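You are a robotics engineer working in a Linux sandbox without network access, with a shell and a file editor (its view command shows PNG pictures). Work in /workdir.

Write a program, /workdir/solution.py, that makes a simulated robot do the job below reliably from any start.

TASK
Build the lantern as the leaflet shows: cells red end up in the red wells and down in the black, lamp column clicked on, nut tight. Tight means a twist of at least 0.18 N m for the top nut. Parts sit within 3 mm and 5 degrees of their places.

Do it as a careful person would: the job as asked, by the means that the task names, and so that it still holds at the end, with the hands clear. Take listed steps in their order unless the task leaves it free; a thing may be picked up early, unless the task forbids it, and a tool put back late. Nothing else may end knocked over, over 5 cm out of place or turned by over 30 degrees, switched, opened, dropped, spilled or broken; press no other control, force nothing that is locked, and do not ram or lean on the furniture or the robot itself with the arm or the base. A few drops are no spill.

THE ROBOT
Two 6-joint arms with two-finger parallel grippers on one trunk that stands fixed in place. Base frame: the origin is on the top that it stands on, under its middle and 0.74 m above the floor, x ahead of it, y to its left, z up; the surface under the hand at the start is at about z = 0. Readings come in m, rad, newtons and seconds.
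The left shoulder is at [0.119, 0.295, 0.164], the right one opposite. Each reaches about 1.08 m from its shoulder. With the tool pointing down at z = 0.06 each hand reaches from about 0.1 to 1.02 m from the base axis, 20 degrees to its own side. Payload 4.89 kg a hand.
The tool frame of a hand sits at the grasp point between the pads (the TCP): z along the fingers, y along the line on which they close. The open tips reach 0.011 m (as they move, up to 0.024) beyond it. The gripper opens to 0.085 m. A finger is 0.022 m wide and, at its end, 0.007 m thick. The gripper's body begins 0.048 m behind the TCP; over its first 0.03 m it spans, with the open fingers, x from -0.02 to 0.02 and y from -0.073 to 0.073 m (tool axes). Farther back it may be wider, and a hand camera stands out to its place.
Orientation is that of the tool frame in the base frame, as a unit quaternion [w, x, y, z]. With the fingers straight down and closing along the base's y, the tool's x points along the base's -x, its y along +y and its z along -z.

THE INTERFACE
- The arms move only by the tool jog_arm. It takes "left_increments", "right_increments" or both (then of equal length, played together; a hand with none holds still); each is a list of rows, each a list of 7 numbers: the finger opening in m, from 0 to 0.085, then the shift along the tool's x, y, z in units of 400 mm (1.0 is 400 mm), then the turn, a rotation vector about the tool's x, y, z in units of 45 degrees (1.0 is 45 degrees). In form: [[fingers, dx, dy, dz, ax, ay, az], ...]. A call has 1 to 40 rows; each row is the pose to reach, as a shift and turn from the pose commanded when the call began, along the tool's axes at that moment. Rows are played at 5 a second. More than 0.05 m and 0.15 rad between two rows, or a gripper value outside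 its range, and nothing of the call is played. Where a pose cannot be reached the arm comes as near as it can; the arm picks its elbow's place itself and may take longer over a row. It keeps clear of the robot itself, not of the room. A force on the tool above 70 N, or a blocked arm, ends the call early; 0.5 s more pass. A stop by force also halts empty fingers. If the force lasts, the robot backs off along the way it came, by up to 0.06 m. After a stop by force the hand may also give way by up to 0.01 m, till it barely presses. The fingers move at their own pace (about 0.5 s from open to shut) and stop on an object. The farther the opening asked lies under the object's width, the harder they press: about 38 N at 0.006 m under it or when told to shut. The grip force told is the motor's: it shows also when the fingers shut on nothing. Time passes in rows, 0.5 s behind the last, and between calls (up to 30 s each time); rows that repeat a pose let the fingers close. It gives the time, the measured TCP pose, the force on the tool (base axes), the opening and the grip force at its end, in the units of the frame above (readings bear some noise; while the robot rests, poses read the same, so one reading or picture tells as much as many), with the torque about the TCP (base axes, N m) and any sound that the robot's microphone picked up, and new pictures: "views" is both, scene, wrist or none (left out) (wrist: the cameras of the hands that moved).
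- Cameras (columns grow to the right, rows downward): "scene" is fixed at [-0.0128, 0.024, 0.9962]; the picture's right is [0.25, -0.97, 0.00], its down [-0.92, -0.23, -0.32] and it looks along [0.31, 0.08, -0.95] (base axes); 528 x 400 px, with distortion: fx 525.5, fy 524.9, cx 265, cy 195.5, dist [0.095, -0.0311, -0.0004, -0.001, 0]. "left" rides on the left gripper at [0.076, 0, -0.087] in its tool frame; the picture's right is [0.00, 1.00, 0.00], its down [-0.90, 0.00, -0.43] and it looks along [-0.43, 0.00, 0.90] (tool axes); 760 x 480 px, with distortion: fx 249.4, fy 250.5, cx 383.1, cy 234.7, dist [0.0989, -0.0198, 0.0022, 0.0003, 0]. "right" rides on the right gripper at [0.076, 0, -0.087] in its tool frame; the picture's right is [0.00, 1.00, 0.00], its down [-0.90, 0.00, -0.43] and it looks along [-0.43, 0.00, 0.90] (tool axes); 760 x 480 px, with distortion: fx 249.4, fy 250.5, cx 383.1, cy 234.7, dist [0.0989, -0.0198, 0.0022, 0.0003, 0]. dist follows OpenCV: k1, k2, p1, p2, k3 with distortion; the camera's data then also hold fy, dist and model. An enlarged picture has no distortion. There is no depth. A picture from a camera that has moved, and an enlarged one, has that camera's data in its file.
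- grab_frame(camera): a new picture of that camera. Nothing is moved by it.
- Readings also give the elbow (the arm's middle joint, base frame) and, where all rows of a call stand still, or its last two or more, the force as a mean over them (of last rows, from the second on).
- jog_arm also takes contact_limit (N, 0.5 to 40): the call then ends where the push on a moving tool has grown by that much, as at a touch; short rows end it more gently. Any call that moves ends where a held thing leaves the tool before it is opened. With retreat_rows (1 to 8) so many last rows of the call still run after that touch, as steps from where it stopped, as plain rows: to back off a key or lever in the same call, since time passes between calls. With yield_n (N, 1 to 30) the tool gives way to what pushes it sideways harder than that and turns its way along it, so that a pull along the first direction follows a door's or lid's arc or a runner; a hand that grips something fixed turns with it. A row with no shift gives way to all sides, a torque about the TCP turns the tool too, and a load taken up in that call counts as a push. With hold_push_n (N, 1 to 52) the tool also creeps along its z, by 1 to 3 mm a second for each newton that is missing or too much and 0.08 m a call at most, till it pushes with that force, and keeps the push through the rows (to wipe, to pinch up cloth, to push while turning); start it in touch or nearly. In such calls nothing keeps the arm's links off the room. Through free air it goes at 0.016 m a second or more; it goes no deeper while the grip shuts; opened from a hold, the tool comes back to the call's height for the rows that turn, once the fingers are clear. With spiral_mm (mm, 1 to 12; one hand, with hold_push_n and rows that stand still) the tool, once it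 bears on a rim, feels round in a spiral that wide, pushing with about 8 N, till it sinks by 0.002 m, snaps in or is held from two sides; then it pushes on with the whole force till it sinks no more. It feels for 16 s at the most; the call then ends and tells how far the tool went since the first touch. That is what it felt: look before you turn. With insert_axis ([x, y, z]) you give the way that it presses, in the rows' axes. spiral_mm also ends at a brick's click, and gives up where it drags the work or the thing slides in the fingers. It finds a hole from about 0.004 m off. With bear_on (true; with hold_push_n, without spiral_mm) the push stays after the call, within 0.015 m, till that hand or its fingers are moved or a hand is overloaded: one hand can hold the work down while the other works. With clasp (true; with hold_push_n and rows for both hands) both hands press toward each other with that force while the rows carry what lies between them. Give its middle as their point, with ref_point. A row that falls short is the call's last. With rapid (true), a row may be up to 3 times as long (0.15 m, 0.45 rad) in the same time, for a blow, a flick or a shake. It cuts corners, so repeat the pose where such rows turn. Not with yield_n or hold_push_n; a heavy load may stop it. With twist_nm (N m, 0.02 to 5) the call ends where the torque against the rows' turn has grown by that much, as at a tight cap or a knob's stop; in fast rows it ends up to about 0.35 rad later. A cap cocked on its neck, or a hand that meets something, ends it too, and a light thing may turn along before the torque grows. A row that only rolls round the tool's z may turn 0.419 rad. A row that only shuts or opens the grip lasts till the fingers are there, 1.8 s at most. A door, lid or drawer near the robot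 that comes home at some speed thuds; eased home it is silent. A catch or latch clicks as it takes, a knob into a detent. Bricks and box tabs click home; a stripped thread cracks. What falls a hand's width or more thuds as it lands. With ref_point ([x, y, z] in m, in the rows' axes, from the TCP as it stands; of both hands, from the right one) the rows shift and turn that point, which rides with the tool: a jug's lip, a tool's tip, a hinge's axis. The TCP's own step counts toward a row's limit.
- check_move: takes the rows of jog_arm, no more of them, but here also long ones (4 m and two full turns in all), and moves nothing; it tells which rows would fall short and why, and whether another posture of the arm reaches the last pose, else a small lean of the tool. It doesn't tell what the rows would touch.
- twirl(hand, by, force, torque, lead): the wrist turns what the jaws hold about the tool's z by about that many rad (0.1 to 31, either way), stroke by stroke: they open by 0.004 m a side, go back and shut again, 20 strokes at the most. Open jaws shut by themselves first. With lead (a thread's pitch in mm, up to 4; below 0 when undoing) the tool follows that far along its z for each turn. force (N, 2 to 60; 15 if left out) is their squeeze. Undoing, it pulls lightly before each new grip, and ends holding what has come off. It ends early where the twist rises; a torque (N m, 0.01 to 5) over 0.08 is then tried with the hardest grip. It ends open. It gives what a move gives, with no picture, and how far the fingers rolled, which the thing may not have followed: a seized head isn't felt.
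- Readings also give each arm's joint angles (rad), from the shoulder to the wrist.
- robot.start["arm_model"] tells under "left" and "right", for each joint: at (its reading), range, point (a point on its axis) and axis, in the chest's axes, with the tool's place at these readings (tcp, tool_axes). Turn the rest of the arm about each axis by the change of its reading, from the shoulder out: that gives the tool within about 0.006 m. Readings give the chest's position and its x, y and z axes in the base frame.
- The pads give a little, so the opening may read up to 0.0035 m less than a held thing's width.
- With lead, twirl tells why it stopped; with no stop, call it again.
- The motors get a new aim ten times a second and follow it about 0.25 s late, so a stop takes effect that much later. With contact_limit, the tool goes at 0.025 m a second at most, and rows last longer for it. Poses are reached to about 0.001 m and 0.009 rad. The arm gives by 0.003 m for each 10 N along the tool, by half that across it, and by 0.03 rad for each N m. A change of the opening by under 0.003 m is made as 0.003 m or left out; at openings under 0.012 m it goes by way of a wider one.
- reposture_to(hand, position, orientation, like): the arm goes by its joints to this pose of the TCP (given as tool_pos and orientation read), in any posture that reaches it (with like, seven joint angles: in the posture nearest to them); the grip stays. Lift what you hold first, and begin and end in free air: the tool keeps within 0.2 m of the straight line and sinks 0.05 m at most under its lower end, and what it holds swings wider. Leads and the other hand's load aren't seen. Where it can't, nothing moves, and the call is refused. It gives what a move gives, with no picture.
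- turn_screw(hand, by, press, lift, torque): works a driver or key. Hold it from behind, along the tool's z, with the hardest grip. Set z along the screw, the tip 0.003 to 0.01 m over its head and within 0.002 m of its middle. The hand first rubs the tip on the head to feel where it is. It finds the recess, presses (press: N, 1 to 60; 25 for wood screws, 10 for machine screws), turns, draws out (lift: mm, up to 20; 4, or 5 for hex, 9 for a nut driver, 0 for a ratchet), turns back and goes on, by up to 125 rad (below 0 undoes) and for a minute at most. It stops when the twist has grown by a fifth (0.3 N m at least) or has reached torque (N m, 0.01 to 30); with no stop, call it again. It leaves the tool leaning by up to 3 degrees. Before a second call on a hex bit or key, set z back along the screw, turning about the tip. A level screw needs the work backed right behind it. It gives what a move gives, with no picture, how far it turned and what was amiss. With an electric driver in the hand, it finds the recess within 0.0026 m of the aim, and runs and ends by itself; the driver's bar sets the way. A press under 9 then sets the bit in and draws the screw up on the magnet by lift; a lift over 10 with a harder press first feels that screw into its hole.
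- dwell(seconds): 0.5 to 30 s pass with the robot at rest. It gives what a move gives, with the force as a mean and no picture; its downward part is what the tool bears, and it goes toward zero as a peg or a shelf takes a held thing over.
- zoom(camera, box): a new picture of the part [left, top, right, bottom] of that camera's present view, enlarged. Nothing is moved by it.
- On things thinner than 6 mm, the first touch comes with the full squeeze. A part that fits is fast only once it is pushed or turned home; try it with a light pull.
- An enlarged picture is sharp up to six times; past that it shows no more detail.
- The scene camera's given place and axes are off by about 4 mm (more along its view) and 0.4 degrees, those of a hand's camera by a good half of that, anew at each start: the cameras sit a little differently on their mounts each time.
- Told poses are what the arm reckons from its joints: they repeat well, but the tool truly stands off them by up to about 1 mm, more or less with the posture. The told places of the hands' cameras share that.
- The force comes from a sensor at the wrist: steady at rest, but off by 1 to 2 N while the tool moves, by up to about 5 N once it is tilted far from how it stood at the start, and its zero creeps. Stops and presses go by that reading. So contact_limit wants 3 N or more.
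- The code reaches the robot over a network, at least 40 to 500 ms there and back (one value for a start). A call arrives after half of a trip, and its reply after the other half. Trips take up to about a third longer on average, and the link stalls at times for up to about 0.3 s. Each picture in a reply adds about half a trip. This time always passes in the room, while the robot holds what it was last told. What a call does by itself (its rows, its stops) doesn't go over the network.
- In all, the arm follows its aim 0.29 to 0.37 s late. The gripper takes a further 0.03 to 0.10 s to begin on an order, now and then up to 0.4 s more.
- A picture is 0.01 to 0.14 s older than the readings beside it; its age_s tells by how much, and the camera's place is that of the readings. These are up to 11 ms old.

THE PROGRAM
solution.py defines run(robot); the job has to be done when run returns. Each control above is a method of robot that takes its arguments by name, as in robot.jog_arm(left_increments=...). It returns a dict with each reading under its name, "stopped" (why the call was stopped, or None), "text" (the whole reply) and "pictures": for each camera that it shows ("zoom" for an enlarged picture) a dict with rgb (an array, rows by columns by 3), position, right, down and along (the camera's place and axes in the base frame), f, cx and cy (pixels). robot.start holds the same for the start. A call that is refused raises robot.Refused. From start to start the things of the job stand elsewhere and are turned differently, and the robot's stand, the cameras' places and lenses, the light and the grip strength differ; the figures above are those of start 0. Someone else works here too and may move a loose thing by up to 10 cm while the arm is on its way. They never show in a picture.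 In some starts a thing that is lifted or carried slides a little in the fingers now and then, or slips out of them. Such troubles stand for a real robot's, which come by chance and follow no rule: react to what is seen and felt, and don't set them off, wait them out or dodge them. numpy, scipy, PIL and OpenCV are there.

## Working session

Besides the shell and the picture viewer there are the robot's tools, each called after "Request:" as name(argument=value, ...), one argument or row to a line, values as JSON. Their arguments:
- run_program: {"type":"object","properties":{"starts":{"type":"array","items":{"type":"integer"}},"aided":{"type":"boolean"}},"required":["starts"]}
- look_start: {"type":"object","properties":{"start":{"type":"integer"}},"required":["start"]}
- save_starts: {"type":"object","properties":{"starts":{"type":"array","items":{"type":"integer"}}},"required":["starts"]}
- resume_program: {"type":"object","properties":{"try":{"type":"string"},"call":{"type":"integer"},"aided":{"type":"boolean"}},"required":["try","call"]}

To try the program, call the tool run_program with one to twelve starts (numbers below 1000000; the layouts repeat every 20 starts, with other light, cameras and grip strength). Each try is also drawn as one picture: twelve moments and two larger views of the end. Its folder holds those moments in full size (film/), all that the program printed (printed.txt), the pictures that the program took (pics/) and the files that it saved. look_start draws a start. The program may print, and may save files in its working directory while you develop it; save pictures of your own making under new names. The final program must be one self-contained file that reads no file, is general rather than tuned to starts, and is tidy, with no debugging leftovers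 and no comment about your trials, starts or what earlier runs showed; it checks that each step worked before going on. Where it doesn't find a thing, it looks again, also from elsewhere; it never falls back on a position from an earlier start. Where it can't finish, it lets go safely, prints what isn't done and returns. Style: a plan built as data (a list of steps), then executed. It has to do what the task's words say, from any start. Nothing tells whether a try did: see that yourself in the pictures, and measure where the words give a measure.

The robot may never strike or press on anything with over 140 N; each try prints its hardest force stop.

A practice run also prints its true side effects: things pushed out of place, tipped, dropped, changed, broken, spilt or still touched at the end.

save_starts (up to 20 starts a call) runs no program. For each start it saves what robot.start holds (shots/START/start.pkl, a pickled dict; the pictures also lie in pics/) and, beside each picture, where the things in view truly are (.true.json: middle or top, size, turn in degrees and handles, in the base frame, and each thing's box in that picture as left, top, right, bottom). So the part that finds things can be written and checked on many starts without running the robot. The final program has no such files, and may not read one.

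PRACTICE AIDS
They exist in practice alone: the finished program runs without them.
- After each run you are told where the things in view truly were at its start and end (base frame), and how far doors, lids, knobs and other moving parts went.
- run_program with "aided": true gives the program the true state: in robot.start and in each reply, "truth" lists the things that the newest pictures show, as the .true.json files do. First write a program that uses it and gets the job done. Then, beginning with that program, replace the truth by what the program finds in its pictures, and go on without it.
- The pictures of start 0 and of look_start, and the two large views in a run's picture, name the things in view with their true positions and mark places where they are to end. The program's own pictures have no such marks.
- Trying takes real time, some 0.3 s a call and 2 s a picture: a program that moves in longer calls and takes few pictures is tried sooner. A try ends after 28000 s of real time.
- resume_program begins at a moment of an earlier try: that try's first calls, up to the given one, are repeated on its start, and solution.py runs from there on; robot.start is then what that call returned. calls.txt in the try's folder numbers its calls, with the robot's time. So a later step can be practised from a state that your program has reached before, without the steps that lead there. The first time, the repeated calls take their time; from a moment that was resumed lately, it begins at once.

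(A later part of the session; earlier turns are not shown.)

```bash
cd /workdir && cat build.sh && wc -l src/*.py && cat dev/tail.py && cat dev/dry.py && cat dev/fake.py
```

```text
#!/bin/bash
# build.sh final | dev [extra files]
cd /workdir
if [ "$1" = final ]; then cat src/*.py > solution.py; else shift; cat src/*.py "$@" dev/tail.py > solution.py; fi
python3 -m py_compile solution.py && wc -l solution.py
   94 src/10_geometry.py
  143 src/20_space.py
  301 src/30_vision.py
  160 src/35_parts.py
  248 src/40_arm.py
  225 src/50_bench.py
  434 src/60_skills.py
   46 src/70_plan.py
 1651 total


# ================= dev logging
import builtins, time, pickle, traceback, functools
np.set_printoptions(precision=2, suppress=True, linewidth=220)
_LOG = open('log.txt', 'w')
def log(*a): builtins.print(*a, file=_LOG, flush=True)
def print(*a): builtins.print(*a); log('PRINT', *a)
_S = dict(n=0, depth=0, t=0, views=[])
def _ps(p): return 'None' if p is None else f"{p.p*1000} tilt{np.degrees(np.arctan2(p.axis[:2], abs(p.axis[2])))}{'v' if p.axis[2]<0 else ''}"
class Spy:
    def __init__(s, r): s.r = r; s.start = r.start; s.Refused = r.Refused
    def __getattr__(s, name):
        def call(**k):
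            _S['n'] += 1
            rep = getattr(s.r, name)(**k)
            if name not in ('zoom', 'grab_frame'):
                _S['t'] = rep.get('t', 0)
                for h in ('left', 'right'):
                    if h + '_increments' in k or k.get('hand') == h or name == 'dwell':
                        o = {a: b for a, b in k.items() if 'increments' not in a}
                        extra = {a: b for a, b in rep.items() if not a.startswith(('left', 'right', 'chest')) and a not in ('t', 'text', 'pictures', 'truth', 'head pan, tilt') and not a.startswith('stop')}
                        log(f"      #{_S['n']} t{_S['t']:.0f} {name} {h[0]} x{len(k.get(h+'_increments', []))} {o or ''} p{np.array(rep[h+'_tool_pos'])*1000} F{np.array(rep[h+'_contact_force'])} T{np.array(rep[h+'_torque'])*100} gap{rep[h+'_finger_gap']*1000:.1f}/{rep[h+'_grasp_force']} {(rep['stopped'] or '').replace('the force on the tool changed by as much as was asked','touch').split('; the commanded pose')[0]} {extra or ''}")
                if name != 'jog_arm' or 'hold_push_n' in k: log('        TEXT', [l for l in rep.get('text', '').split('\n') if not l.startswith(('left_', 'right_', 'chest', 't:'))])
            else:
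                _S['pic'] = rep['pictures'].get('zoom'); _S['picn'] = _S['n']; _S['truth'] = rep.get('truth')
            return rep
        return call
def _trace(owner, name, show=None):
    f = getattr(owner, name) if isinstance(owner, type) else globals()[name]
    @functools.wraps(f)
    def g(*a, **k):
        d = [getattr(x, 'name', None) or (x.part.name if isinstance(x, Thing) else round(x, 3) if isinstance(x, (int, float)) else '') for x in a]
        t = time.process_time()
        if not show: log('  ' * _S['depth'] + name, *[x for x in d if x != ''])
        _S['depth'] += 1
        try: r = f(*a, **k)
        except Trouble as e: log('  ' * _S['depth'] + '!!', name, e); raise
        finally: _S['depth'] -= 1
        if show: log('  ' * _S['depth'] + name, *[x for x in d if x != ''], show(a, r), f'cpu{time.process_time()-t:.1f}')
        return r
    if isinstance(owner, type): setattr(owner, name, g)
    else: globals()[name] = g
_fit = View.fit
def _fit2(self, edges, pose, slack, expected=None):
    r = _fit(self, edges, pose, slack, expected); _S['fit'] = r
    if _S.get('keep'): _S['views'].append(dict(n=_S['picn'], tag=_S['keep'], edges=repr(edges), start=(pose.p, pose.R), expected=expected and (expected.p, expected.R), pose=(r.pose.p, r.pose.R), share=r.share, slack=slack,
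        camera=(self.camera.p, self.camera.R), f=self.f, centre=self.centre, screens=self.screens, solids=[(s.part.name, s.pose.p, s.pose.R) for s in self.solids], truth=_S.get('truth')))
    _S['share'] = max(_S.get('share', 0), r.share)
    return r
View.fit = _fit2
def _keeping(name):
    f = getattr(Bench, name)
    def g(*a, **k):
        _S['keep'] = name; _S['share'] = 0
        try: return f(*a, **k)
        except Trouble: log(f"   pic#{_S['picn']} share {_S['share']:.2f}"); raise
        finally: _S['keep'] = None
    setattr(Bench, name, g)
for _n in dir(Bench):
    if _n.startswith('check_'): _keeping(_n)
_sh = lambda: f"pic#{_S['picn']} share {_S['share']:.2f}"
_trace(Bench, 'check_place', lambda a, r: f"{_sh()} {_ps(a[2].pose)}")
_trace(Bench, 'check_base', lambda a, r: f"{_sh()} {_ps(a[0].base.pose)} yaw {np.degrees(rotvec_of(a[0].base.pose.R)[2]):.1f}")
_trace(Bench, 'check_top', lambda a, r: f"{_sh()} off {(a[2].pose.p - seat_place(a[0], a[2].well))[:2]*1000}")
def _off(arm):
    d = arm.load.part.grasp(0).inverse() @ arm.grasp
    return f"off{(d.to_base(arm.load.part.grip*UP)-arm.load.part.grip*UP)*1000} rot{np.degrees(rotvec_of(d.R))}"
_trace(Bench, 'check_load', lambda a, r: f"{_sh()} {_off(a[1])}")
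_trace(Bench, 'calibrate', lambda a, r: f"{a[1].mount[:3]*1000} {_ps(a[0].base.pose)}")
_trace(Bench, 'survey', lambda a, r: ' | '.join(f"{t.part.name} {t.pose and (t.pose.p*1000).round()}{'v' * (t.part is TURNED_CELL) + ('' if not t.pose or t.pose.axis[2]>0.98 else str(t.pose.axis))}" for t in [a[0].base] + a[0].loose()))
_trace(Bench, 'find_leaflet', lambda a, r: _ps(r))
_trace(None, 'meeting', lambda a, r: f"{r[0].p*1000}{r[0].axis} {r[1].p*1000}{r[1].axis}")
for _n in ('fetch', 'pick', 'turn_over', 'set_in', 'let_go', 'set_down', 'stand_up', 'lay_clear', 'take'): _trace(None, _n)
PLAN = [(w, getattr(Bench, f.__name__) if f.__qualname__.startswith('Bench') else f, *r) for w, f, *r in PLAN]
_trace(Arm, 'feel', lambda a, r: f"{r} {a[0].load and _ps(a[0].load.pose)}")
_trace(Arm, 'sink', lambda a, r: f"{r*1000:.1f} {a[0].load and _ps(a[0].load.pose)}")
_trace(None, 'press_home', lambda a, r: f"foot {r*1000:.1f}")
_trace(Bench, 'measure', lambda a, r: f'pic#{_S["picn"]} share {r.share:.2f} {_ps(r.pose)}')
_trace(Arm, 'route', lambda a, r: f"{len(r)} legs")
_jog = Arm.jog
def _jog2(self, poses, **k):
    p0 = self.pose.p; r = _jog(self, poses, **k)
    if norm(poses[-1].p - p0) > 0: log(f"         step{(poses[-1].p-p0)*1000} err{(self.pose.p-poses[-1].p)*1000} aerr{np.degrees(rotvec_of(self.pose.R@poses[-1].R.T))}")
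    return r
Arm.jog = _jog2
_PARTS = dict(BASE=BASE, CELL=CELL, TURNED_CELL=TURNED_CELL, COVER=COVER, COLUMN=COLUMN, REFLECTOR=REFLECTOR, GLOBE=GLOBE, HOOD=HOOD, NUT=NUT)
_STATES = {}
def _enc(v, b):
    if isinstance(v, Pose): return ('Pose', v.p.copy(), v.R.copy())
    if isinstance(v, Part): return ('Part', [k for k, p in _PARTS.items() if p is v][0])
    if isinstance(v, Thing): return ('Thing', ([b.base] + b.parts).index(v))
    return ('raw', v)
def _dec(v, b):
    return Pose(v[1], v[2]) if v[0] == 'Pose' else _PARTS[v[1]] if v[0] == 'Part' else ([b.base] + b.parts)[v[1]] if v[0] == 'Thing' else v[1]
def _owners(b): return [b, *b.arms, b.base, *b.parts]
def dump_state(b, tag):
    skip = ('robot', 'bench', 'arms', 'parts', 'base', 'kinematics', 'reply')
    st = [{k: _enc(v, b) for k, v in vars(o).items() if k not in skip} for o in _owners(b)]
    for d in st:
        if 'lens' in d: d['lens'] = ('raw', dict(d['lens'][1], rgb=np.zeros(d['lens'][1]['rgb'].shape[:2] + (0,))))
    _STATES[_S['n']] = pickle.dumps((tag, st)); log(f"STATE {_S['n']} {tag}")
    pickle.dump(_STATES, open('states.pkl', 'wb'))
def load_state(robot):
    import base64
    tag, st = pickle.loads(base64.b64decode(_STATE)); _S['n'] = _STATE_N
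    robot.start['pictures'] = {h: st[1 + i]['lens'][1] for i, h in enumerate(('left', 'right'))}
    b = Bench(robot)
    for o, d in zip(_owners(b), st):
        for k, v in d.items(): setattr(o, k, _dec(v, b))
    for a in b.arms: a.take_readings(robot.start)
    return tag, b
_run = run
def run(robot):
    try: _run(Spy(robot))
    except Exception: log(traceback.format_exc()); builtins.print('CRASH', traceback.format_exc()[-300:])
    finally: pickle.dump(_S['views'], open('views.pkl', 'wb'))
"""dry.py mode n... : offline run with perfect perception. mode: plain | moved (base shifted) | fallen (cells, column lying) | scatter"""
import sys,os,pickle,time,glob,types,numpy as np
sys.path.insert(0,'/workdir/dev')
from fake import Fake
L=pickle.load(open('/workdir/dev/layouts.pkl','rb'))
NAMES={'base':'lantern base','cell':'lantern cell','cover':'cell cover','lamp column':'lamp column','reflector':'reflector cone','globe':'lantern globe','hood':'lantern hood','nut':'top nut'}
PATCH='''
def _leaflet(s):
    t=[t for t in _T if 'leaflet' in t['name']][0];p=upright(*t['centre'][:2],0,np.radians(t['yaw']+90));return p.shifted(-0.0965*p.R[:,0])
def _in_tray(p,r):
    return any(abs(p[0]-t['centre'][0])<t['size'][1]/2+r and abs(p[1]-t['centre'][1])<t['size'][0]/2+r for t in _T if 'tray' in t['name'])
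def _survey(s):
    s.leaflet=_leaflet(s);s.park();used=[]
    if s.base.pose: return
    for th in [s.base]+s.parts:
        t=[t for t in _T if t['name']==_NAMES[th.part.name] and not any(t is u for u in used)][0];used.append(t)
        th.pose=upright(*t['centre'][:2],0 if th is s.base else 0.006,np.radians(t['yaw']+45))
    def move(th,make,ok=lambda:True):
        old=th.pose
        for _ in range(300):
            th.pose=make(old)
            if ok() and all(th.gap_to(o)>0.002 for o in s.known() if o is not th) and s.leaflet.to_local(th.middle())[0]<-th.part.radius-0.02: return
        th.pose=old
    shift=lambda a,b:heading(_rng.uniform(0,360))*_rng.uniform(a,b)
    if _MODE=='moved': move(s.base,lambda p:(p@upright(0,0,0,_rng.uniform(0,3))).shifted(shift(0.04,0.1)),lambda:not _in_tray(s.base.pose.p,0.056))
    if _MODE=='scatter':
        for k in _rng.choice(10,3,replace=False): move(s.parts[k],lambda p:p.shifted(shift(0.02,0.1)))
    if _MODE=='fallen':
        for th in (s.parts[3+_rng.integers(4)],s.parts[-1]):
            s.homes.append((th.pose.p,0.025))
            move(th,lambda p:th.part.lying(_rng.uniform(0,360)).shifted(p.p*[1,1,0]+shift(0,0.15)))
    log('SCENE',*[(t.middle()*1000).round() for t in s.known()])
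Bench.survey=_survey
for k in dir(Bench):
    if k.startswith('check_') or k=='calibrate': setattr(Bench,k,lambda *a,**k:None)
def _sink(arm,depth,force,over=None):
    th=arm.load
    if th is None: d=depth-0.012
    elif abs(depth-0.06)<1e-9: d=HOVER
    else: d=th.pose.p[2]-th.part.seat
    arm.line(arm.pose.shifted(-d*UP));arm.bench.heard.append('snap');return arm.pose.p[2]
Arm.sink=_sink
_close=close_on
def close_on(arm,thing,span):
    sf=arm.set_fingers;arm.set_fingers=lambda o:sf(span-0.001);_close(arm,thing,span);del arm.set_fingers
Arm.twirl=lambda *a:True
def _tight(bench):
    nut,arm=bring(bench,NUT);R=arm.pose
    for a in (0.3,-0.64): arm.line(R.turned(turn(a*UP),R.p))
    back_off(arm)
PLAN=[(w,_survey if w.startswith('find') else _tight if w=='nut tight' else f,*r) for w,f,*r in PLAN]
ATTEMPTS=1
'''
def go(a):
    mode,n=a
    d=f'/tmp/fk/{mode}{n}';os.makedirs(d,exist_ok=True);os.chdir(d)
    m=types.ModuleType('sol');sys.modules['sol']=m;G=m.__dict__
    G.update(_T=L[n%20],_NAMES=NAMES,_MODE=mode,_rng=np.random.default_rng(n))
    exec(compile(''.join(open(f).read() for f in sorted(glob.glob('/workdir/src/*.py')))+PATCH+open('/workdir/dev/tail.py').read(),'sol','exec'),G)
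    f=Fake(n%20,G);t=time.time();G['run'](f)
    lines=[l.strip() for l in open('log.txt')]
    return f"{n} calls {f.calls} rows {f.rows} {time.time()-t:.0f}s "+' '.join(l.split()[1][0] if l[0] in 'ps' and l[:2]!='st' else l[:3] for l in lines if l.startswith(('pick ','set_in ','stand_up','lay_clear')))
if __name__=='__main__':
    from multiprocessing import Pool
    with Pool(2) as p:
        for r in p.imap(go,[(sys.argv[1],n) for n in ([int(a) for a in sys.argv[2:]] or range(20))]): print(r,flush=True)
import pickle,json,numpy as np
from scipy.spatial.transform import Rotation as Ro
def truth_of(s):
    T={}
    for c in ['scene','left','right']:
        for t in json.load(open(f'/workdir/shots/{s}/pics/000_{c}.true.json'))['things']: T[(t['name'],tuple(t['centre']))]=t
    return list(T.values())
class Fake:
    Refused=type('Refused',(Exception,),{})
    def __init__(s,n,G):
        s.start=pickle.load(open(f'/workdir/shots/{n}/start.pkl','rb'));s.start['truth']=truth_of(n);s.st=dict(s.start);s.G=G;s.rows=0;s.calls=0
        s.K={h:G['Kinematics'](s.start['arm_model'][h],s.start['chest position']) for h in('left','right')}
    def pose(s,h):
        q=s.st[h+'_orientation'];return np.array(s.st[h+'_tool_pos']),Ro.from_quat([*q[1:],q[0]]).as_matrix()
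    def jog_arm(s,**k):
        s.calls+=1
        for h in('left','right'):
            rows=k.get(h+'_increments')
            if rows is None: continue
            assert 1<=len(rows)<=40; s.rows+=len(rows)
            p,R=s.pose(h);lp,lR=p,R
            for r in rows:
                np_=p+R@np.array(r[1:4])*0.4;nR=R@Ro.from_rotvec(np.array(r[4:])*np.pi/4).as_matrix()
                assert np.linalg.norm(np_-lp)<0.05 and Ro.from_matrix(lR.T@nR).magnitude()<0.15,(np.linalg.norm(np_-lp),Ro.from_matrix(lR.T@nR).magnitude())
                lp,lR=np_,nR
            q=s.K[h].inverse(lp[None],lR[None])[0];assert not np.isnan(q).any()
            x=Ro.from_matrix(lR).as_quat()
            s.st=dict(s.st,**{h+'_tool_pos':list(lp),h+'_orientation':[x[3],*x[:3]],h+'_joint angles':[q[0],q[1],0,*q[2:]],h+'_finger_gap':rows[-1][0]},stopped=None)
        return s.st
    def zoom(s,camera,box):
        assert 0<=box[0]<box[2]<=760 and 0<=box[1]<box[3]<=480,box
        p,R=s.pose(camera);A=R@s.G['CAMERA_AXES'];z=760/(box[2]-box[0])
        return dict(pictures=dict(zoom=dict(rgb=np.zeros((480,760,3),np.uint8),position=p+R@s.G['CAMERA_PLACE'],right=A[:,0],down=A[:,1],along=A[:,2],f=249.4*z,cx=(383-box[0])*z,cy=(235-box[1])*z)))
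    def grab_frame(s,camera): return dict(truth=s.start['truth'])
if __name__=='__main__':
    import sys,runpy,os
    os.makedirs('/tmp/fk',exist_ok=True);os.chdir('/tmp/fk')
    for n in map(int,sys.argv[1:]):
        G=runpy.run_path('/workdir/solution.py');f=Fake(n,G);G['run'](f);print(n,f.calls,f.rows,[l for l in open('log.txt') if 'arm' in l])
```

```bash
cd /workdir && cat src/10_geometry.py src/20_space.py src/30_vision.py
```

```text
import itertools
from dataclasses import dataclass, replace

import cv2
import numpy as np
from scipy.optimize import least_squares
from scipy.spatial.transform import Rotation

# ---------------------------------------------------------------- geometry

X, Y, UP = np.eye(3)
FINGERS_DOWN = np.diag([-1.0, 1.0, -1.0])
norm = np.linalg.norm


class Trouble(Exception):
    """A step did not work out; it may be tried again."""


def vec(*values):
    return np.array(values, float)


def unit(v):
    return v / norm(v, axis=-1, keepdims=True)


def turn(rotvec):
    return Rotation.from_rotvec(rotvec).as_matrix()


def rotvec_of(matrix):
    return Rotation.from_matrix(matrix).as_rotvec()


def turn_between(a, b):
    """The shortest turn that takes the unit vector a to b."""
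    axis = np.cross(a, b)
    if norm(axis) < 1e-9:
        return np.eye(3) if a @ b > 0 else turn(np.pi * across(a)[0])
    return turn(unit(axis) * np.arctan2(norm(axis), a @ b))


def angle_between(a, b):
    return float(np.degrees(np.arctan2(norm(np.cross(a, b)), a @ b)))


def across(axis):
    """Two unit vectors at right angles to axis and to each other."""
    first = unit(np.cross(Y if abs(axis[1]) < 0.8 else X, axis))
    return first, np.cross(axis, first)


def heading(degrees):
    return vec(np.cos(np.radians(degrees)), np.sin(np.radians(degrees)), 0)


def attitude(facing, lean=0.0):
    """Fingers down, camera facing the given bearing; a lean swings the fingers that way (degrees)."""
    return turn(UP * np.radians(facing)) @ turn(-Y * np.radians(lean)) @ FINGERS_DOWN


@dataclass
class Pose:
    p: np.ndarray
    R: np.ndarray

    def shifted(self, by):
        return Pose(self.p + by, self.R)

    def to_base(self, points):
        return points @ self.R.T + self.p

    def to_local(self, points):
        return (points - self.p) @ self.R

    def turned(self, matrix, about):
        return Pose(about + matrix @ (self.p - about), matrix @ self.R)

    def inverse(self):
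        return Pose(-self.p @ self.R, self.R.T)

    def __matmul__(self, other):
        return Pose(self.to_base(other.p), self.R @ other.R)

    @property
    def axis(self):
        return self.R[:, 2]


def upright(x, y, z, yaw=0.0):
    return Pose(vec(x, y, z), turn(UP * yaw))


# ---------------------------------------------------------------- the arms' shape and the room around them

UPPER_ARM, FOREARM, WRIST_LINK, HAND_LENGTH = 0.425, 0.392, 0.100, 0.242
SHOULDER_OFFSET, ELBOW_OFFSET, WRIST_OFFSET = 0.138, 0.007, 0.134
JOINTS = [0, 1, 3, 4, 5, 6]
LINK_MARGIN = 0.008
WIDE_OPEN, FINGER_WIDTH = 0.085, 0.022


def tip_reach(gap):
    """How far the finger tips stand beyond the TCP at this opening."""
    return np.sqrt(0.057 ** 2 - (gap / 2 - 0.005) ** 2) - 0.0325


def finger_balls(gap):
    """The fingers' ends as balls (x, y, z, radius) in the tool frame."""
    tip, half = tip_reach(gap), gap / 2
    balls = []
    for s in (-1, 1):
        balls += [(x, s * (half + 0.004), tip - back, 0.004) for x in (-0.007, 0, 0.007) for back in (0.004, 0.013)]
        balls += [(x, s * (half + 0.006), tip - back, 0.007) for x in (-0.005, 0.005) for back in (0.022, 0.033)]
    return np.array(balls)


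def palm_balls(gap):
    """The rest of the gripper, with its camera."""
    tip, half = tip_reach(gap), gap / 2
    balls = [(0, 0, -0.115, 0.039), (0.079, 0, -0.099, 0.020), (0.052, 0, -0.115, 0.010), (-0.039, 0, -0.101, 0.025)]
    for s in (-1, 1):
        balls += [(0, s * 0.016, -0.070, 0.022), (0, s * 0.052, -0.070, 0.022),
                  (0, s * (0.036 + half / 2), tip - 0.070, 0.019), (0, s * (half + 0.016), tip - 0.051, 0.016)]
    return np.array(balls)


def placed(balls, pose):
    return np.c_[pose.to_base(balls[:, :3]), balls[:, 3]]


class Kinematics:
    """Closed-form kinematics of one arm, elbow up. All methods work on arrays of postures."""

    def __init__(self, model, chest):
        self.side = np.sign(model["axis"][0][2])
        self.root = vec(*chest) + model["point"][0]
        self.limits = np.array(model["range"])[JOINTS] + [0.05, -0.05]
        self.limits[2, 0], self.limits[4] = 0.3, (0.3, np.pi - 0.3)

    def _axes(self, first_joint):
        c, s = np.cos(self.side * first_joint), np.sin(self.side * first_joint)
        return np.stack([c, s, 0 * c], -1), self.side * np.stack([-s, c, 0 * c], -1)

    def _chain(self, q):
        ahead, inward = self._axes(q[:, 0])

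        def pitched(angle):
            return np.sin(angle)[:, None] * ahead + np.cos(angle)[:, None] * UP

        pitch = q[:, 1] + q[:, 2] - q[:, 3] + np.pi / 2
        upper, fore, link = pitched(q[:, 1]), pitched(q[:, 1] + q[:, 2]), pitched(pitch)
        z = np.cos(q[:, 4:5]) * inward + np.sin(q[:, 4:5]) * pitched(pitch + np.pi / 2)
        x = -np.cos(q[:, 5:]) * link - np.sin(self.side * q[:, 5:]) * np.cross(z, link)
        wrist = self.root + UPPER_ARM * upper + FOREARM * fore + WRIST_OFFSET * inward + WRIST_LINK * link
        return inward, upper, fore, link, wrist, np.stack([x, np.cross(z, x), z], -1)

    def forward(self, q):
        *_, wrist, R = self._chain(q)
        return wrist + HAND_LENGTH * R[:, :, 2], R

    def inverse(self, p, R):
        """The postures for these poses, NaN where one is out of reach or of the joints' ranges."""
        x, z = R[:, :, 0], R[:, :, 2]
        wrist = p - HAND_LENGTH * z - self.root
        with np.errstate(invalid="ignore", divide="ignore"):
            first = self.side * np.arctan2(wrist[:, 1], wrist[:, 0]) - np.arcsin(WRIST_OFFSET / norm(wrist[:, :2], axis=1))
            ahead, inward = self._axes(first)
            pitch = (np.arctan2((z * ahead).sum(1), z[:, 2]) - np.pi / 2 + np.pi / 2) % (2 * np.pi) - np.pi / 2
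            link = np.sin(pitch)[:, None] * ahead + np.cos(pitch)[:, None] * UP
            out, high = ((wrist - WRIST_LINK * link) * ahead).sum(1), wrist[:, 2] - WRIST_LINK * link[:, 2]
            elbow = np.arccos((out ** 2 + high ** 2 - UPPER_ARM ** 2 - FOREARM ** 2) / (2 * UPPER_ARM * FOREARM))
            lift = np.arctan2(out, high) - np.arctan2(FOREARM * np.sin(elbow), UPPER_ARM + FOREARM * np.cos(elbow))
            roll = self.side * np.arctan2(-(x * np.cross(z, link)).sum(1), -(x * link).sum(1))
            bend = np.arccos((z * inward).sum(1))
        q = np.stack([first, lift, elbow, lift + elbow - pitch + np.pi / 2, bend, roll], -1)
        q[~((q >= self.limits[:, 0]) & (q <= self.limits[:, 1])).all(1)] = np.nan
        return q

    def balls(self, q, hand):
        """Balls that cover the arm: those of base and upper arm, of the forearm, and of wrist and hand."""
        inward, upper, fore, link, wrist, R = self._chain(q)

        def row(start, way, places, radius):
            centres = start[:, None] + way[:, None] * np.array(places)[:, None]
            return np.concatenate([centres, np.full(centres.shape[:2] + (1,), radius + LINK_MARGIN)], -1)

        root = np.broadcast_to(self.root, upper.shape)
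        elbow = root + UPPER_ARM * upper
        trunk = [row(root, 0 * upper + UP, [-0.085, -0.03, 0.015], 0.062), row(root, inward, [0.08, 0.15], 0.062),
                 row(root + SHOULDER_OFFSET * inward, upper, np.arange(0.08, 0.4, 0.05), 0.052),
                 row(elbow, inward, [0.01, 0.08, 0.15], 0.060)]
        forearm = [row(elbow + ELBOW_OFFSET * inward, fore, np.arange(0.08, 0.38, 0.048), 0.042)]
        held = np.concatenate([np.einsum("nij,mj->nmi", R, hand[:, :3] + HAND_LENGTH * UP) + wrist[:, None],
                               np.broadcast_to(hand[:, 3:], (len(q), len(hand), 1))], -1)
        end = [row(elbow + FOREARM * fore, inward, [-0.01, 0.04, 0.09], 0.042), row(wrist, link, [-0.12, -0.08, -0.04], 0.042),
               row(wrist, R[:, :, 2], [-0.02, 0.02, 0.06, 0.095], 0.040), held]
        return [np.concatenate(group, 1) for group in (trunk, forearm, end)]


def ball_gaps(a, b):
    """The least gap between two sets of balls, for each posture."""
    square = (a[..., :3] ** 2).sum(-1)[:, :, None] + (b[..., :3] ** 2).sum(-1)[:, None] - 2 * a[..., :3] @ b[..., :3].swapaxes(1, 2)
    return (np.sqrt(np.maximum(square, 0)) - a[:, :, None, 3] - b[:, None, :, 3]).min((1, 2))


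MAST = np.array([(*(vec(-0.015, 0, 0.1) + t * vec(-0.135, 0, 0.65)), 0.026) for t in np.linspace(0, 1.2, 30)]
                + [(-0.02, 0, 0.04, 0.062), (0.045, 0, 0.1, 0.035), (-0.11, 0, 0.92, 0.07)])


KNOWN_ROUND, CLUTTER_HEIGHT = 0.15, 0.125


@dataclass
class Room:
    """What the arms keep clear of: upright cylinders (x, y, radius, height), balls, the leaflet's faces and the top.

    Away from the things that are known, the top is taken to be cluttered.
    """
    posts: np.ndarray
    balls: np.ndarray
    faces: np.ndarray

    def gaps(self, balls):
        centres, radii = balls[..., :3], balls[..., 3]
        free, nearest = centres[..., 2], np.inf
        for x, y, radius, height in self.posts:
            aside, above = np.hypot(centres[..., 0] - x, centres[..., 1] - y) - radius, centres[..., 2] - height
            free = np.minimum(free, np.hypot(np.maximum(aside, 0), np.maximum(above, 0)) + np.minimum(np.maximum(aside, above), 0))
            nearest = np.minimum(nearest, aside)
        free = np.minimum(free, np.where(nearest > KNOWN_ROUND, centres[..., 2] - CLUTTER_HEIGHT, np.inf))
        if len(self.faces):
            free = np.minimum(free, (centres @ self.faces[:, :3].T - self.faces[:, 3]).max(-1))
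        return np.minimum((free - radii).min(1), ball_gaps(balls, self.balls[None]))


# ---------------------------------------------------------------- seeing: outlines of round parts fitted to pictures

RED, WHITE, LIGHT = range(3)
CUES = np.array([[1, -1, 0], [0, 0, 1], [0, 1, 0]], np.float32)
GRAIN = 0.0012


@dataclass(frozen=True)
class Ring:
    """A circular edge (mm) on a face that looks up (way 1) or down (-1).

    sign: the cue is higher inside (1), outside (-1) or on either side (0).
    arc: "all", "near" or "far" of a ring on that face, a cylinder's "end" against the background, or a "seam" round its wall.
    """
    radius: float
    height: float
    cue: int
    sign: int
    arc: str = "all"
    way: int = 1
    centre: tuple = (0, 0)

    def moved(self, way, by):
        return replace(self, height=way * self.height + by, way=way * self.way)

    def sample(self, eye, count):
        bearing, half = facing_arc(self.radius, eye[:2] - self.centre)
        face_shows = (eye[2] - self.height) * self.way > 0
        on_wall = self.arc in ("end", "seam")
        arc = self.arc if not on_wall else "far" if self.arc == "end" and face_shows else "near"
        middle, span = {"all": (bearing, np.pi), "near": (bearing, half), "far": (bearing + np.pi, np.pi - half)}[arc]
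        count = int(round(count * span / np.pi)) if on_wall or face_shows else 0
        angles = middle + span * (2 * (np.arange(count) + 0.5) / max(count, 1) - 1)
        out = np.stack([np.cos(angles), np.sin(angles), 0 * angles], 1)
        return vec(*self.centre, self.height) + self.radius * out, 0 * out + self.way * UP if on_wall else out, np.cross(UP, out)


@dataclass(frozen=True)
class Wall:
    """The two straight sides of a cylinder (mm) as they stand against the background."""
    radius: float
    low: float
    high: float
    cue: int
    sign: int

    def moved(self, way, by):
        low, high = sorted((way * self.low + by, way * self.high + by))
        return replace(self, low=low, high=high)

    def sample(self, eye, count):
        bearing, half = facing_arc(self.radius, eye[:2])
        seen_length = (self.high - self.low) * self.radius * np.tan(half) / norm(eye - self.high * UP)
        count = int(round(count * min(0.5, seen_length / (2 * np.pi * self.radius))))
        angles = np.repeat([bearing - half, bearing + half], count)
        out = np.stack([np.cos(angles), np.sin(angles), 0 * angles], 1)
        heights = np.tile(np.linspace(self.low, self.high, count), 2)
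        return self.radius * out + heights[:, None] * UP, out, 0 * out + UP


@dataclass(frozen=True)
class Border:
    """A straight edge (mm) of a flat face; out points away from the face."""
    start: tuple
    end: tuple
    out: tuple
    cue: int
    sign: int

    def sample(self, eye, count):
        points = np.linspace(self.start, self.end, count)
        return points, 0 * points + self.out, 0 * points + unit(points[-1] - points[0])


@dataclass(frozen=True)
class Beside:
    """The stretch of an edge that shows beside cylinders (radius, low, high) on the same axis, not before or behind them."""
    edge: object
    cylinders: tuple

    @property
    def cue(self):
        return self.edge.cue

    @property
    def sign(self):
        return self.edge.sign

    def sample(self, eye, count):
        points, out, along = self.edge.sample(eye, count)
        free = ~np.any([pierce(eye, 3 * (points - eye), *cylinder) for cylinder in self.cylinders], 0)
        return points[free], out[free], along[free]


def pierce(eye, rays, radius, low, high):
    """Which of the rays from the eye pass through an upright cylinder round the origin."""
    rays = rays + 1e-9
    closest = -(rays[:, :2] @ eye[:2]) / (rays[:, :2] ** 2).sum(1)
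    enter, leave = np.sort(np.clip([(low - eye[2]) / rays[:, 2], (high - eye[2]) / rays[:, 2]], 0, 1), 0)
    return (enter < leave) & (norm(eye[:2] + np.clip(closest, enter, leave)[:, None] * rays[:, :2], axis=1) < radius)


def facing_arc(radius, eye):
    """Bearing and half angle of the side of an upright cylinder that faces the eye."""
    return np.arctan2(eye[1], eye[0]), np.arccos(min(1.0, radius / max(norm(eye), 1e-6)))


@dataclass
class Outline:
    """Points along the visible edges of a thing, with their normals in the picture."""
    points: np.ndarray
    normals: np.ndarray
    cues: np.ndarray
    signs: np.ndarray

    def only(self, chosen):
        return Outline(self.points[chosen], self.normals[chosen], self.cues[chosen], self.signs[chosen])


@dataclass
class Sighting:
    """A fitted pose, and the share of the visible outline that lies on edges in the picture."""
    pose: Pose
    share: float


class View:
    """An enlarged picture with its camera. Balls (screens) and other things (solids) may hide what is sought."""

    def __init__(self, picture, mount, screens):
        u, _, v = np.linalg.svd(np.stack([picture["right"], picture["down"], picture["along"]], 1))
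        self.told = Pose(vec(*picture["position"]), u @ v)
        self.camera = self.mounted(mount)
        self.f, self.centre = picture["f"], vec(picture["cx"], picture["cy"])
        self.size = vec(*picture["rgb"].shape[1::-1])
        self.cues = cv2.GaussianBlur(picture["rgb"].astype(np.float32) @ CUES.T, (0, 0), 1.0)
        self.screens, self.solids = screens, []

    def mounted(self, mount):
        return self.told @ Pose(mount[:3], turn(mount[3:]))

    def project(self, points, camera=None):
        local = (camera or self.camera).to_local(points)
        return local[..., :2] / np.maximum(local[..., 2:], 1e-3) * self.f + self.centre

    def scale(self, point):
        """Pixels to the metre at this point."""
        return self.f / max(self.camera.to_local(point)[2], 0.02)

    def shows(self, points):
        pixels, rays = self.project(points), points - self.camera.p
        shown = ((pixels > 3) & (pixels < self.size - 4)).all(-1)
        offsets = self.screens[:, :3] - self.camera.p
        foot = unit(rays) @ offsets.T
        along = np.clip(foot, 0, norm(rays, axis=1)[:, None])
        shown &= ((offsets ** 2).sum(1) - 2 * along * foot + along ** 2 > self.screens[:, 3] ** 2).all(1)
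        for solid in self.solids:
            shown &= ~solid.hides(self.camera.p, rays)
        return shown

    def read(self, pixels, cues, image):
        """Each point's own cue at an array (rows, points, 2) of pixels."""
        values = cv2.remap(image, pixels.astype(np.float32), None, cv2.INTER_LINEAR, borderMode=cv2.BORDER_REPLICATE)
        return values[:, np.arange(len(cues)), cues]

    def outline(self, edges, pose, count):
        """The part of the outline that is in view, and the number of points of the whole."""
        eye = pose.to_local(self.camera.p) * 1000
        samples = [edge.sample(eye, count) for edge in edges]
        points, out, along = (np.concatenate(column) / 1000 for column in zip(*samples))
        counts = [len(sample[0]) for sample in samples]
        pixels = self.project(pose.to_base(points))
        tangent = self.project(pose.to_base(points + 0.1 * along)) - pixels
        normals = unit(tangent[:, ::-1] * [1, -1] + 1e-9)
        normals *= np.sign(((self.project(pose.to_base(points + 0.1 * out)) - pixels) * normals).sum(1))[:, None]
        whole = Outline(points, normals, np.repeat([e.cue for e in edges], counts), np.repeat([e.sign for e in edges], counts))
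        return whole.only(self.shows(pose.to_base(points))), max(len(points), 1)

    def search(self, edges, poses, shifts, grain):
        """Tries every pose with every shift. Gives (score, pose) with the best shift of each pose, best first."""
        found = []
        probe = max(1.5, 0.8 * grain * np.median([self.scale(pose.p) for pose in poses]))
        smooth = cv2.GaussianBlur(self.cues, (0, 0), 0.4 * probe)
        for pose in poses:
            outline, total = self.outline(edges, pose, 24)
            outline = outline.only(outline.signs != 0)
            if len(outline.points) < 0.25 * total:
                continue
            pixels = self.project((pose.to_base(outline.points) + shifts[:, None]).astype(np.float32))
            inner, outer = (self.read(pixels + s * probe * outline.normals, outline.cues, smooth) for s in (-1, 1))
            contrast = (inner - outer) * outline.signs
            scores = (contrast / (abs(contrast) + 8)).sum(1) / (0.75 * len(outline.points) + 0.25 * total)
            found.append((float(scores.max()), pose.shifted(shifts[scores.argmax()])))
        return sorted(found, key=lambda item: -item[0])

    def marks(self, edges, pose, reach):
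        """Looks for the edges within reach (pixels) of the outline. Gives the outline, where they are, and how many were sought."""
        outline, total = self.outline(edges, pose, 72)
        sought = max(len(outline.points), 0.3 * total)
        if not len(outline.points):
            return outline, np.zeros((0, 2)), sought
        pixels = self.project(pose.to_base(outline.points))
        steps = np.arange(-np.ceil(reach) - 1, np.ceil(reach) + 1.1, 0.5)
        values = self.read(pixels + steps[:, None, None] * outline.normals, outline.cues, self.cues)
        slope = values[:-4] - values[4:]
        slope = np.where(outline.signs == 0, abs(slope), slope * outline.signs)
        offsets = steps[2:-2]
        peak = np.clip((slope * np.exp(-0.5 * (offsets / reach) ** 2)[:, None]).argmax(0), 1, len(offsets) - 2)
        before, top, after = (slope[peak + k, np.arange(len(peak))] for k in (-1, 0, 1))
        fine = offsets[peak] + 0.5 * np.clip(0.5 * (before - after) / np.minimum(before - 2 * top + after, -1e-3), -1, 1)
        clear = top > 3.5
        return outline.only(clear), (pixels + fine[:, None] * outline.normals)[clear], sought

    def misfit(self, outline, marks, pose, camera=None):
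        return ((self.project(pose.to_base(outline.points), camera) - marks) * outline.normals).sum(1)

    def fit(self, edges, pose, slack, expected=None):
        """Fits the outline from a pose that is about 1.5 mm off at most.

        slack tells how far the thing may be from the expected pose: along, then about, the axes of that pose.
        """
        expected, scale = expected or pose, self.scale(pose.p)
        pivot = vec(0, 0, max(getattr(edge, "height", 0) for edge in edges) / 1000)

        def posed(x):
            R = expected.R @ turn(x[3:])
            return Pose(expected.to_base(pivot + x[:3]) - R @ pivot, R)

        x = np.r_[expected.to_local(pose.to_base(pivot)) - pivot, rotvec_of(expected.R.T @ pose.R)]
        for reach in (0.002, 0.0014, 0.001, 0.0007, 0.0006):
            reach = max(2.5, reach * scale)
            outline, marks, sought = self.marks(edges, posed(x), reach)
            if len(marks) < 12:
                return Sighting(pose, 0.0)
            x = improve(lambda y: np.r_[0.3 * soften(self.misfit(outline, marks, posed(y)) * 4 / reach), y / slack],
                        x, [1e-3] * 3 + [1e-2] * 3)
        near = abs(self.misfit(outline, marks, posed(x))) < max(1.0, 0.0003 * scale)
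        return Sighting(posed(x), near.sum() / sought)

    def locate(self, edges, poses, shifts, slack):
        """The clearest fit from the likeliest of these poses and shifts."""
        return clearest(self.fit(edges, pose, slack) for _, pose in self.search(edges, poses, shifts, GRAIN)[:3])


def clearest(sightings):
    return max(sightings, key=lambda sighting: sighting.share, default=Sighting(None, 0.0))


def improve(errors, x, scales):
    """The values near x that make the squares of these errors least."""
    return x + least_squares(lambda change: errors(x + change), 0 * x, x_scale=scales, max_nfev=25).x


def soften(errors):
    """Errors whose squares grow only slowly beyond 1, so that stray edges count little."""
    return np.sign(errors) * np.sqrt(np.log1p(errors ** 2))


def grid(axes, reach, grain):
    """Shifts along the given axes, up to reach (one for all, or one for each) either way."""
    counts = np.round(np.broadcast_to(reach, len(axes)) / grain)
    return grain * np.array(list(itertools.product(*(np.arange(-count, count + 1) for count in counts)))) @ np.array(axes)


def scan(view, edges, rests, most):
    """The likeliest poses of a thing anywhere in a picture, as (score, pose). rests are the poses it may have at the origin."""
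    grain = max(0.0015, 1.5 / view.scale(view.camera.p * [1, 1, 0]))
    middles = grid([X, Y], 0.8, 27 * grain) + 0.35 * X
    middles = middles[(middles[:, 0] > -0.1) & (middles[:, 0] < 0.8)]
    pixels = view.project(middles + 0.02 * UP)
    middles = middles[((pixels > -30) & (pixels < view.size + 30)).all(1)]
    best = []
    for score, pose in view.search(edges, [rest.shifted(p) for p in middles for rest in rests], grid([X, Y], 13 * grain, grain), grain):
        if len(best) < most and all(norm(pose.p - other.p) > 0.015 for _, other in best):
            best.append((score, pose))
    return best


def fit_mount(views, poses):
    """Finds how a camera truly sits on its hand from several views of the red rims, each with its own rough pose of them.

    Each view may be a little off by itself, as the arm's reckoning is.
    Gives the mount's shift and turn, the base's pose, and whether the views agree.
    """
    yaw = np.angle(sum((pose.R[0, 0] + 1j * pose.R[1, 0]) ** 2 for pose in poses)) / 2
    rough = vec(*np.mean([pose.p[:2] for pose in poses], 0), 0, yaw)
    found = [view.marks(RED_RIMS, upright(*pose.p, yaw), 3) for view, pose in zip(views, poses)]
    slack = np.r_[[0.0025, 0.0025, 0.004], [0.003] * 3, [0.01, 0.01, 0.0006, 0.1], 1.0, [0.0004, 0.0004, 0.0004, 0.005] * len(views)]

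    def misfits(x):
        mount, base, edge_bias, strays = x[:6], rough + x[6:10], x[10], x[11:].reshape(-1, 4)
        return np.concatenate([view.misfit(outline, marks, upright(*(base + stray)), view.mounted(mount)) + edge_bias
                               for view, (outline, marks, _), stray in zip(views, found, strays)])

    x = 0 * slack
    for softness in (8, 2, 0.5):
        x = improve(lambda y: np.r_[soften(misfits(y) / softness), y / slack / max(softness, 1)], x, slack)
    agree = np.median(abs(misfits(x))) < 0.6 and abs(x[11:].reshape(-1, 4)[:, :3]).max() < 0.0013
    return x[:6], upright(*(rough + x[6:10] * [1, 1, 0, 1])), agree
```

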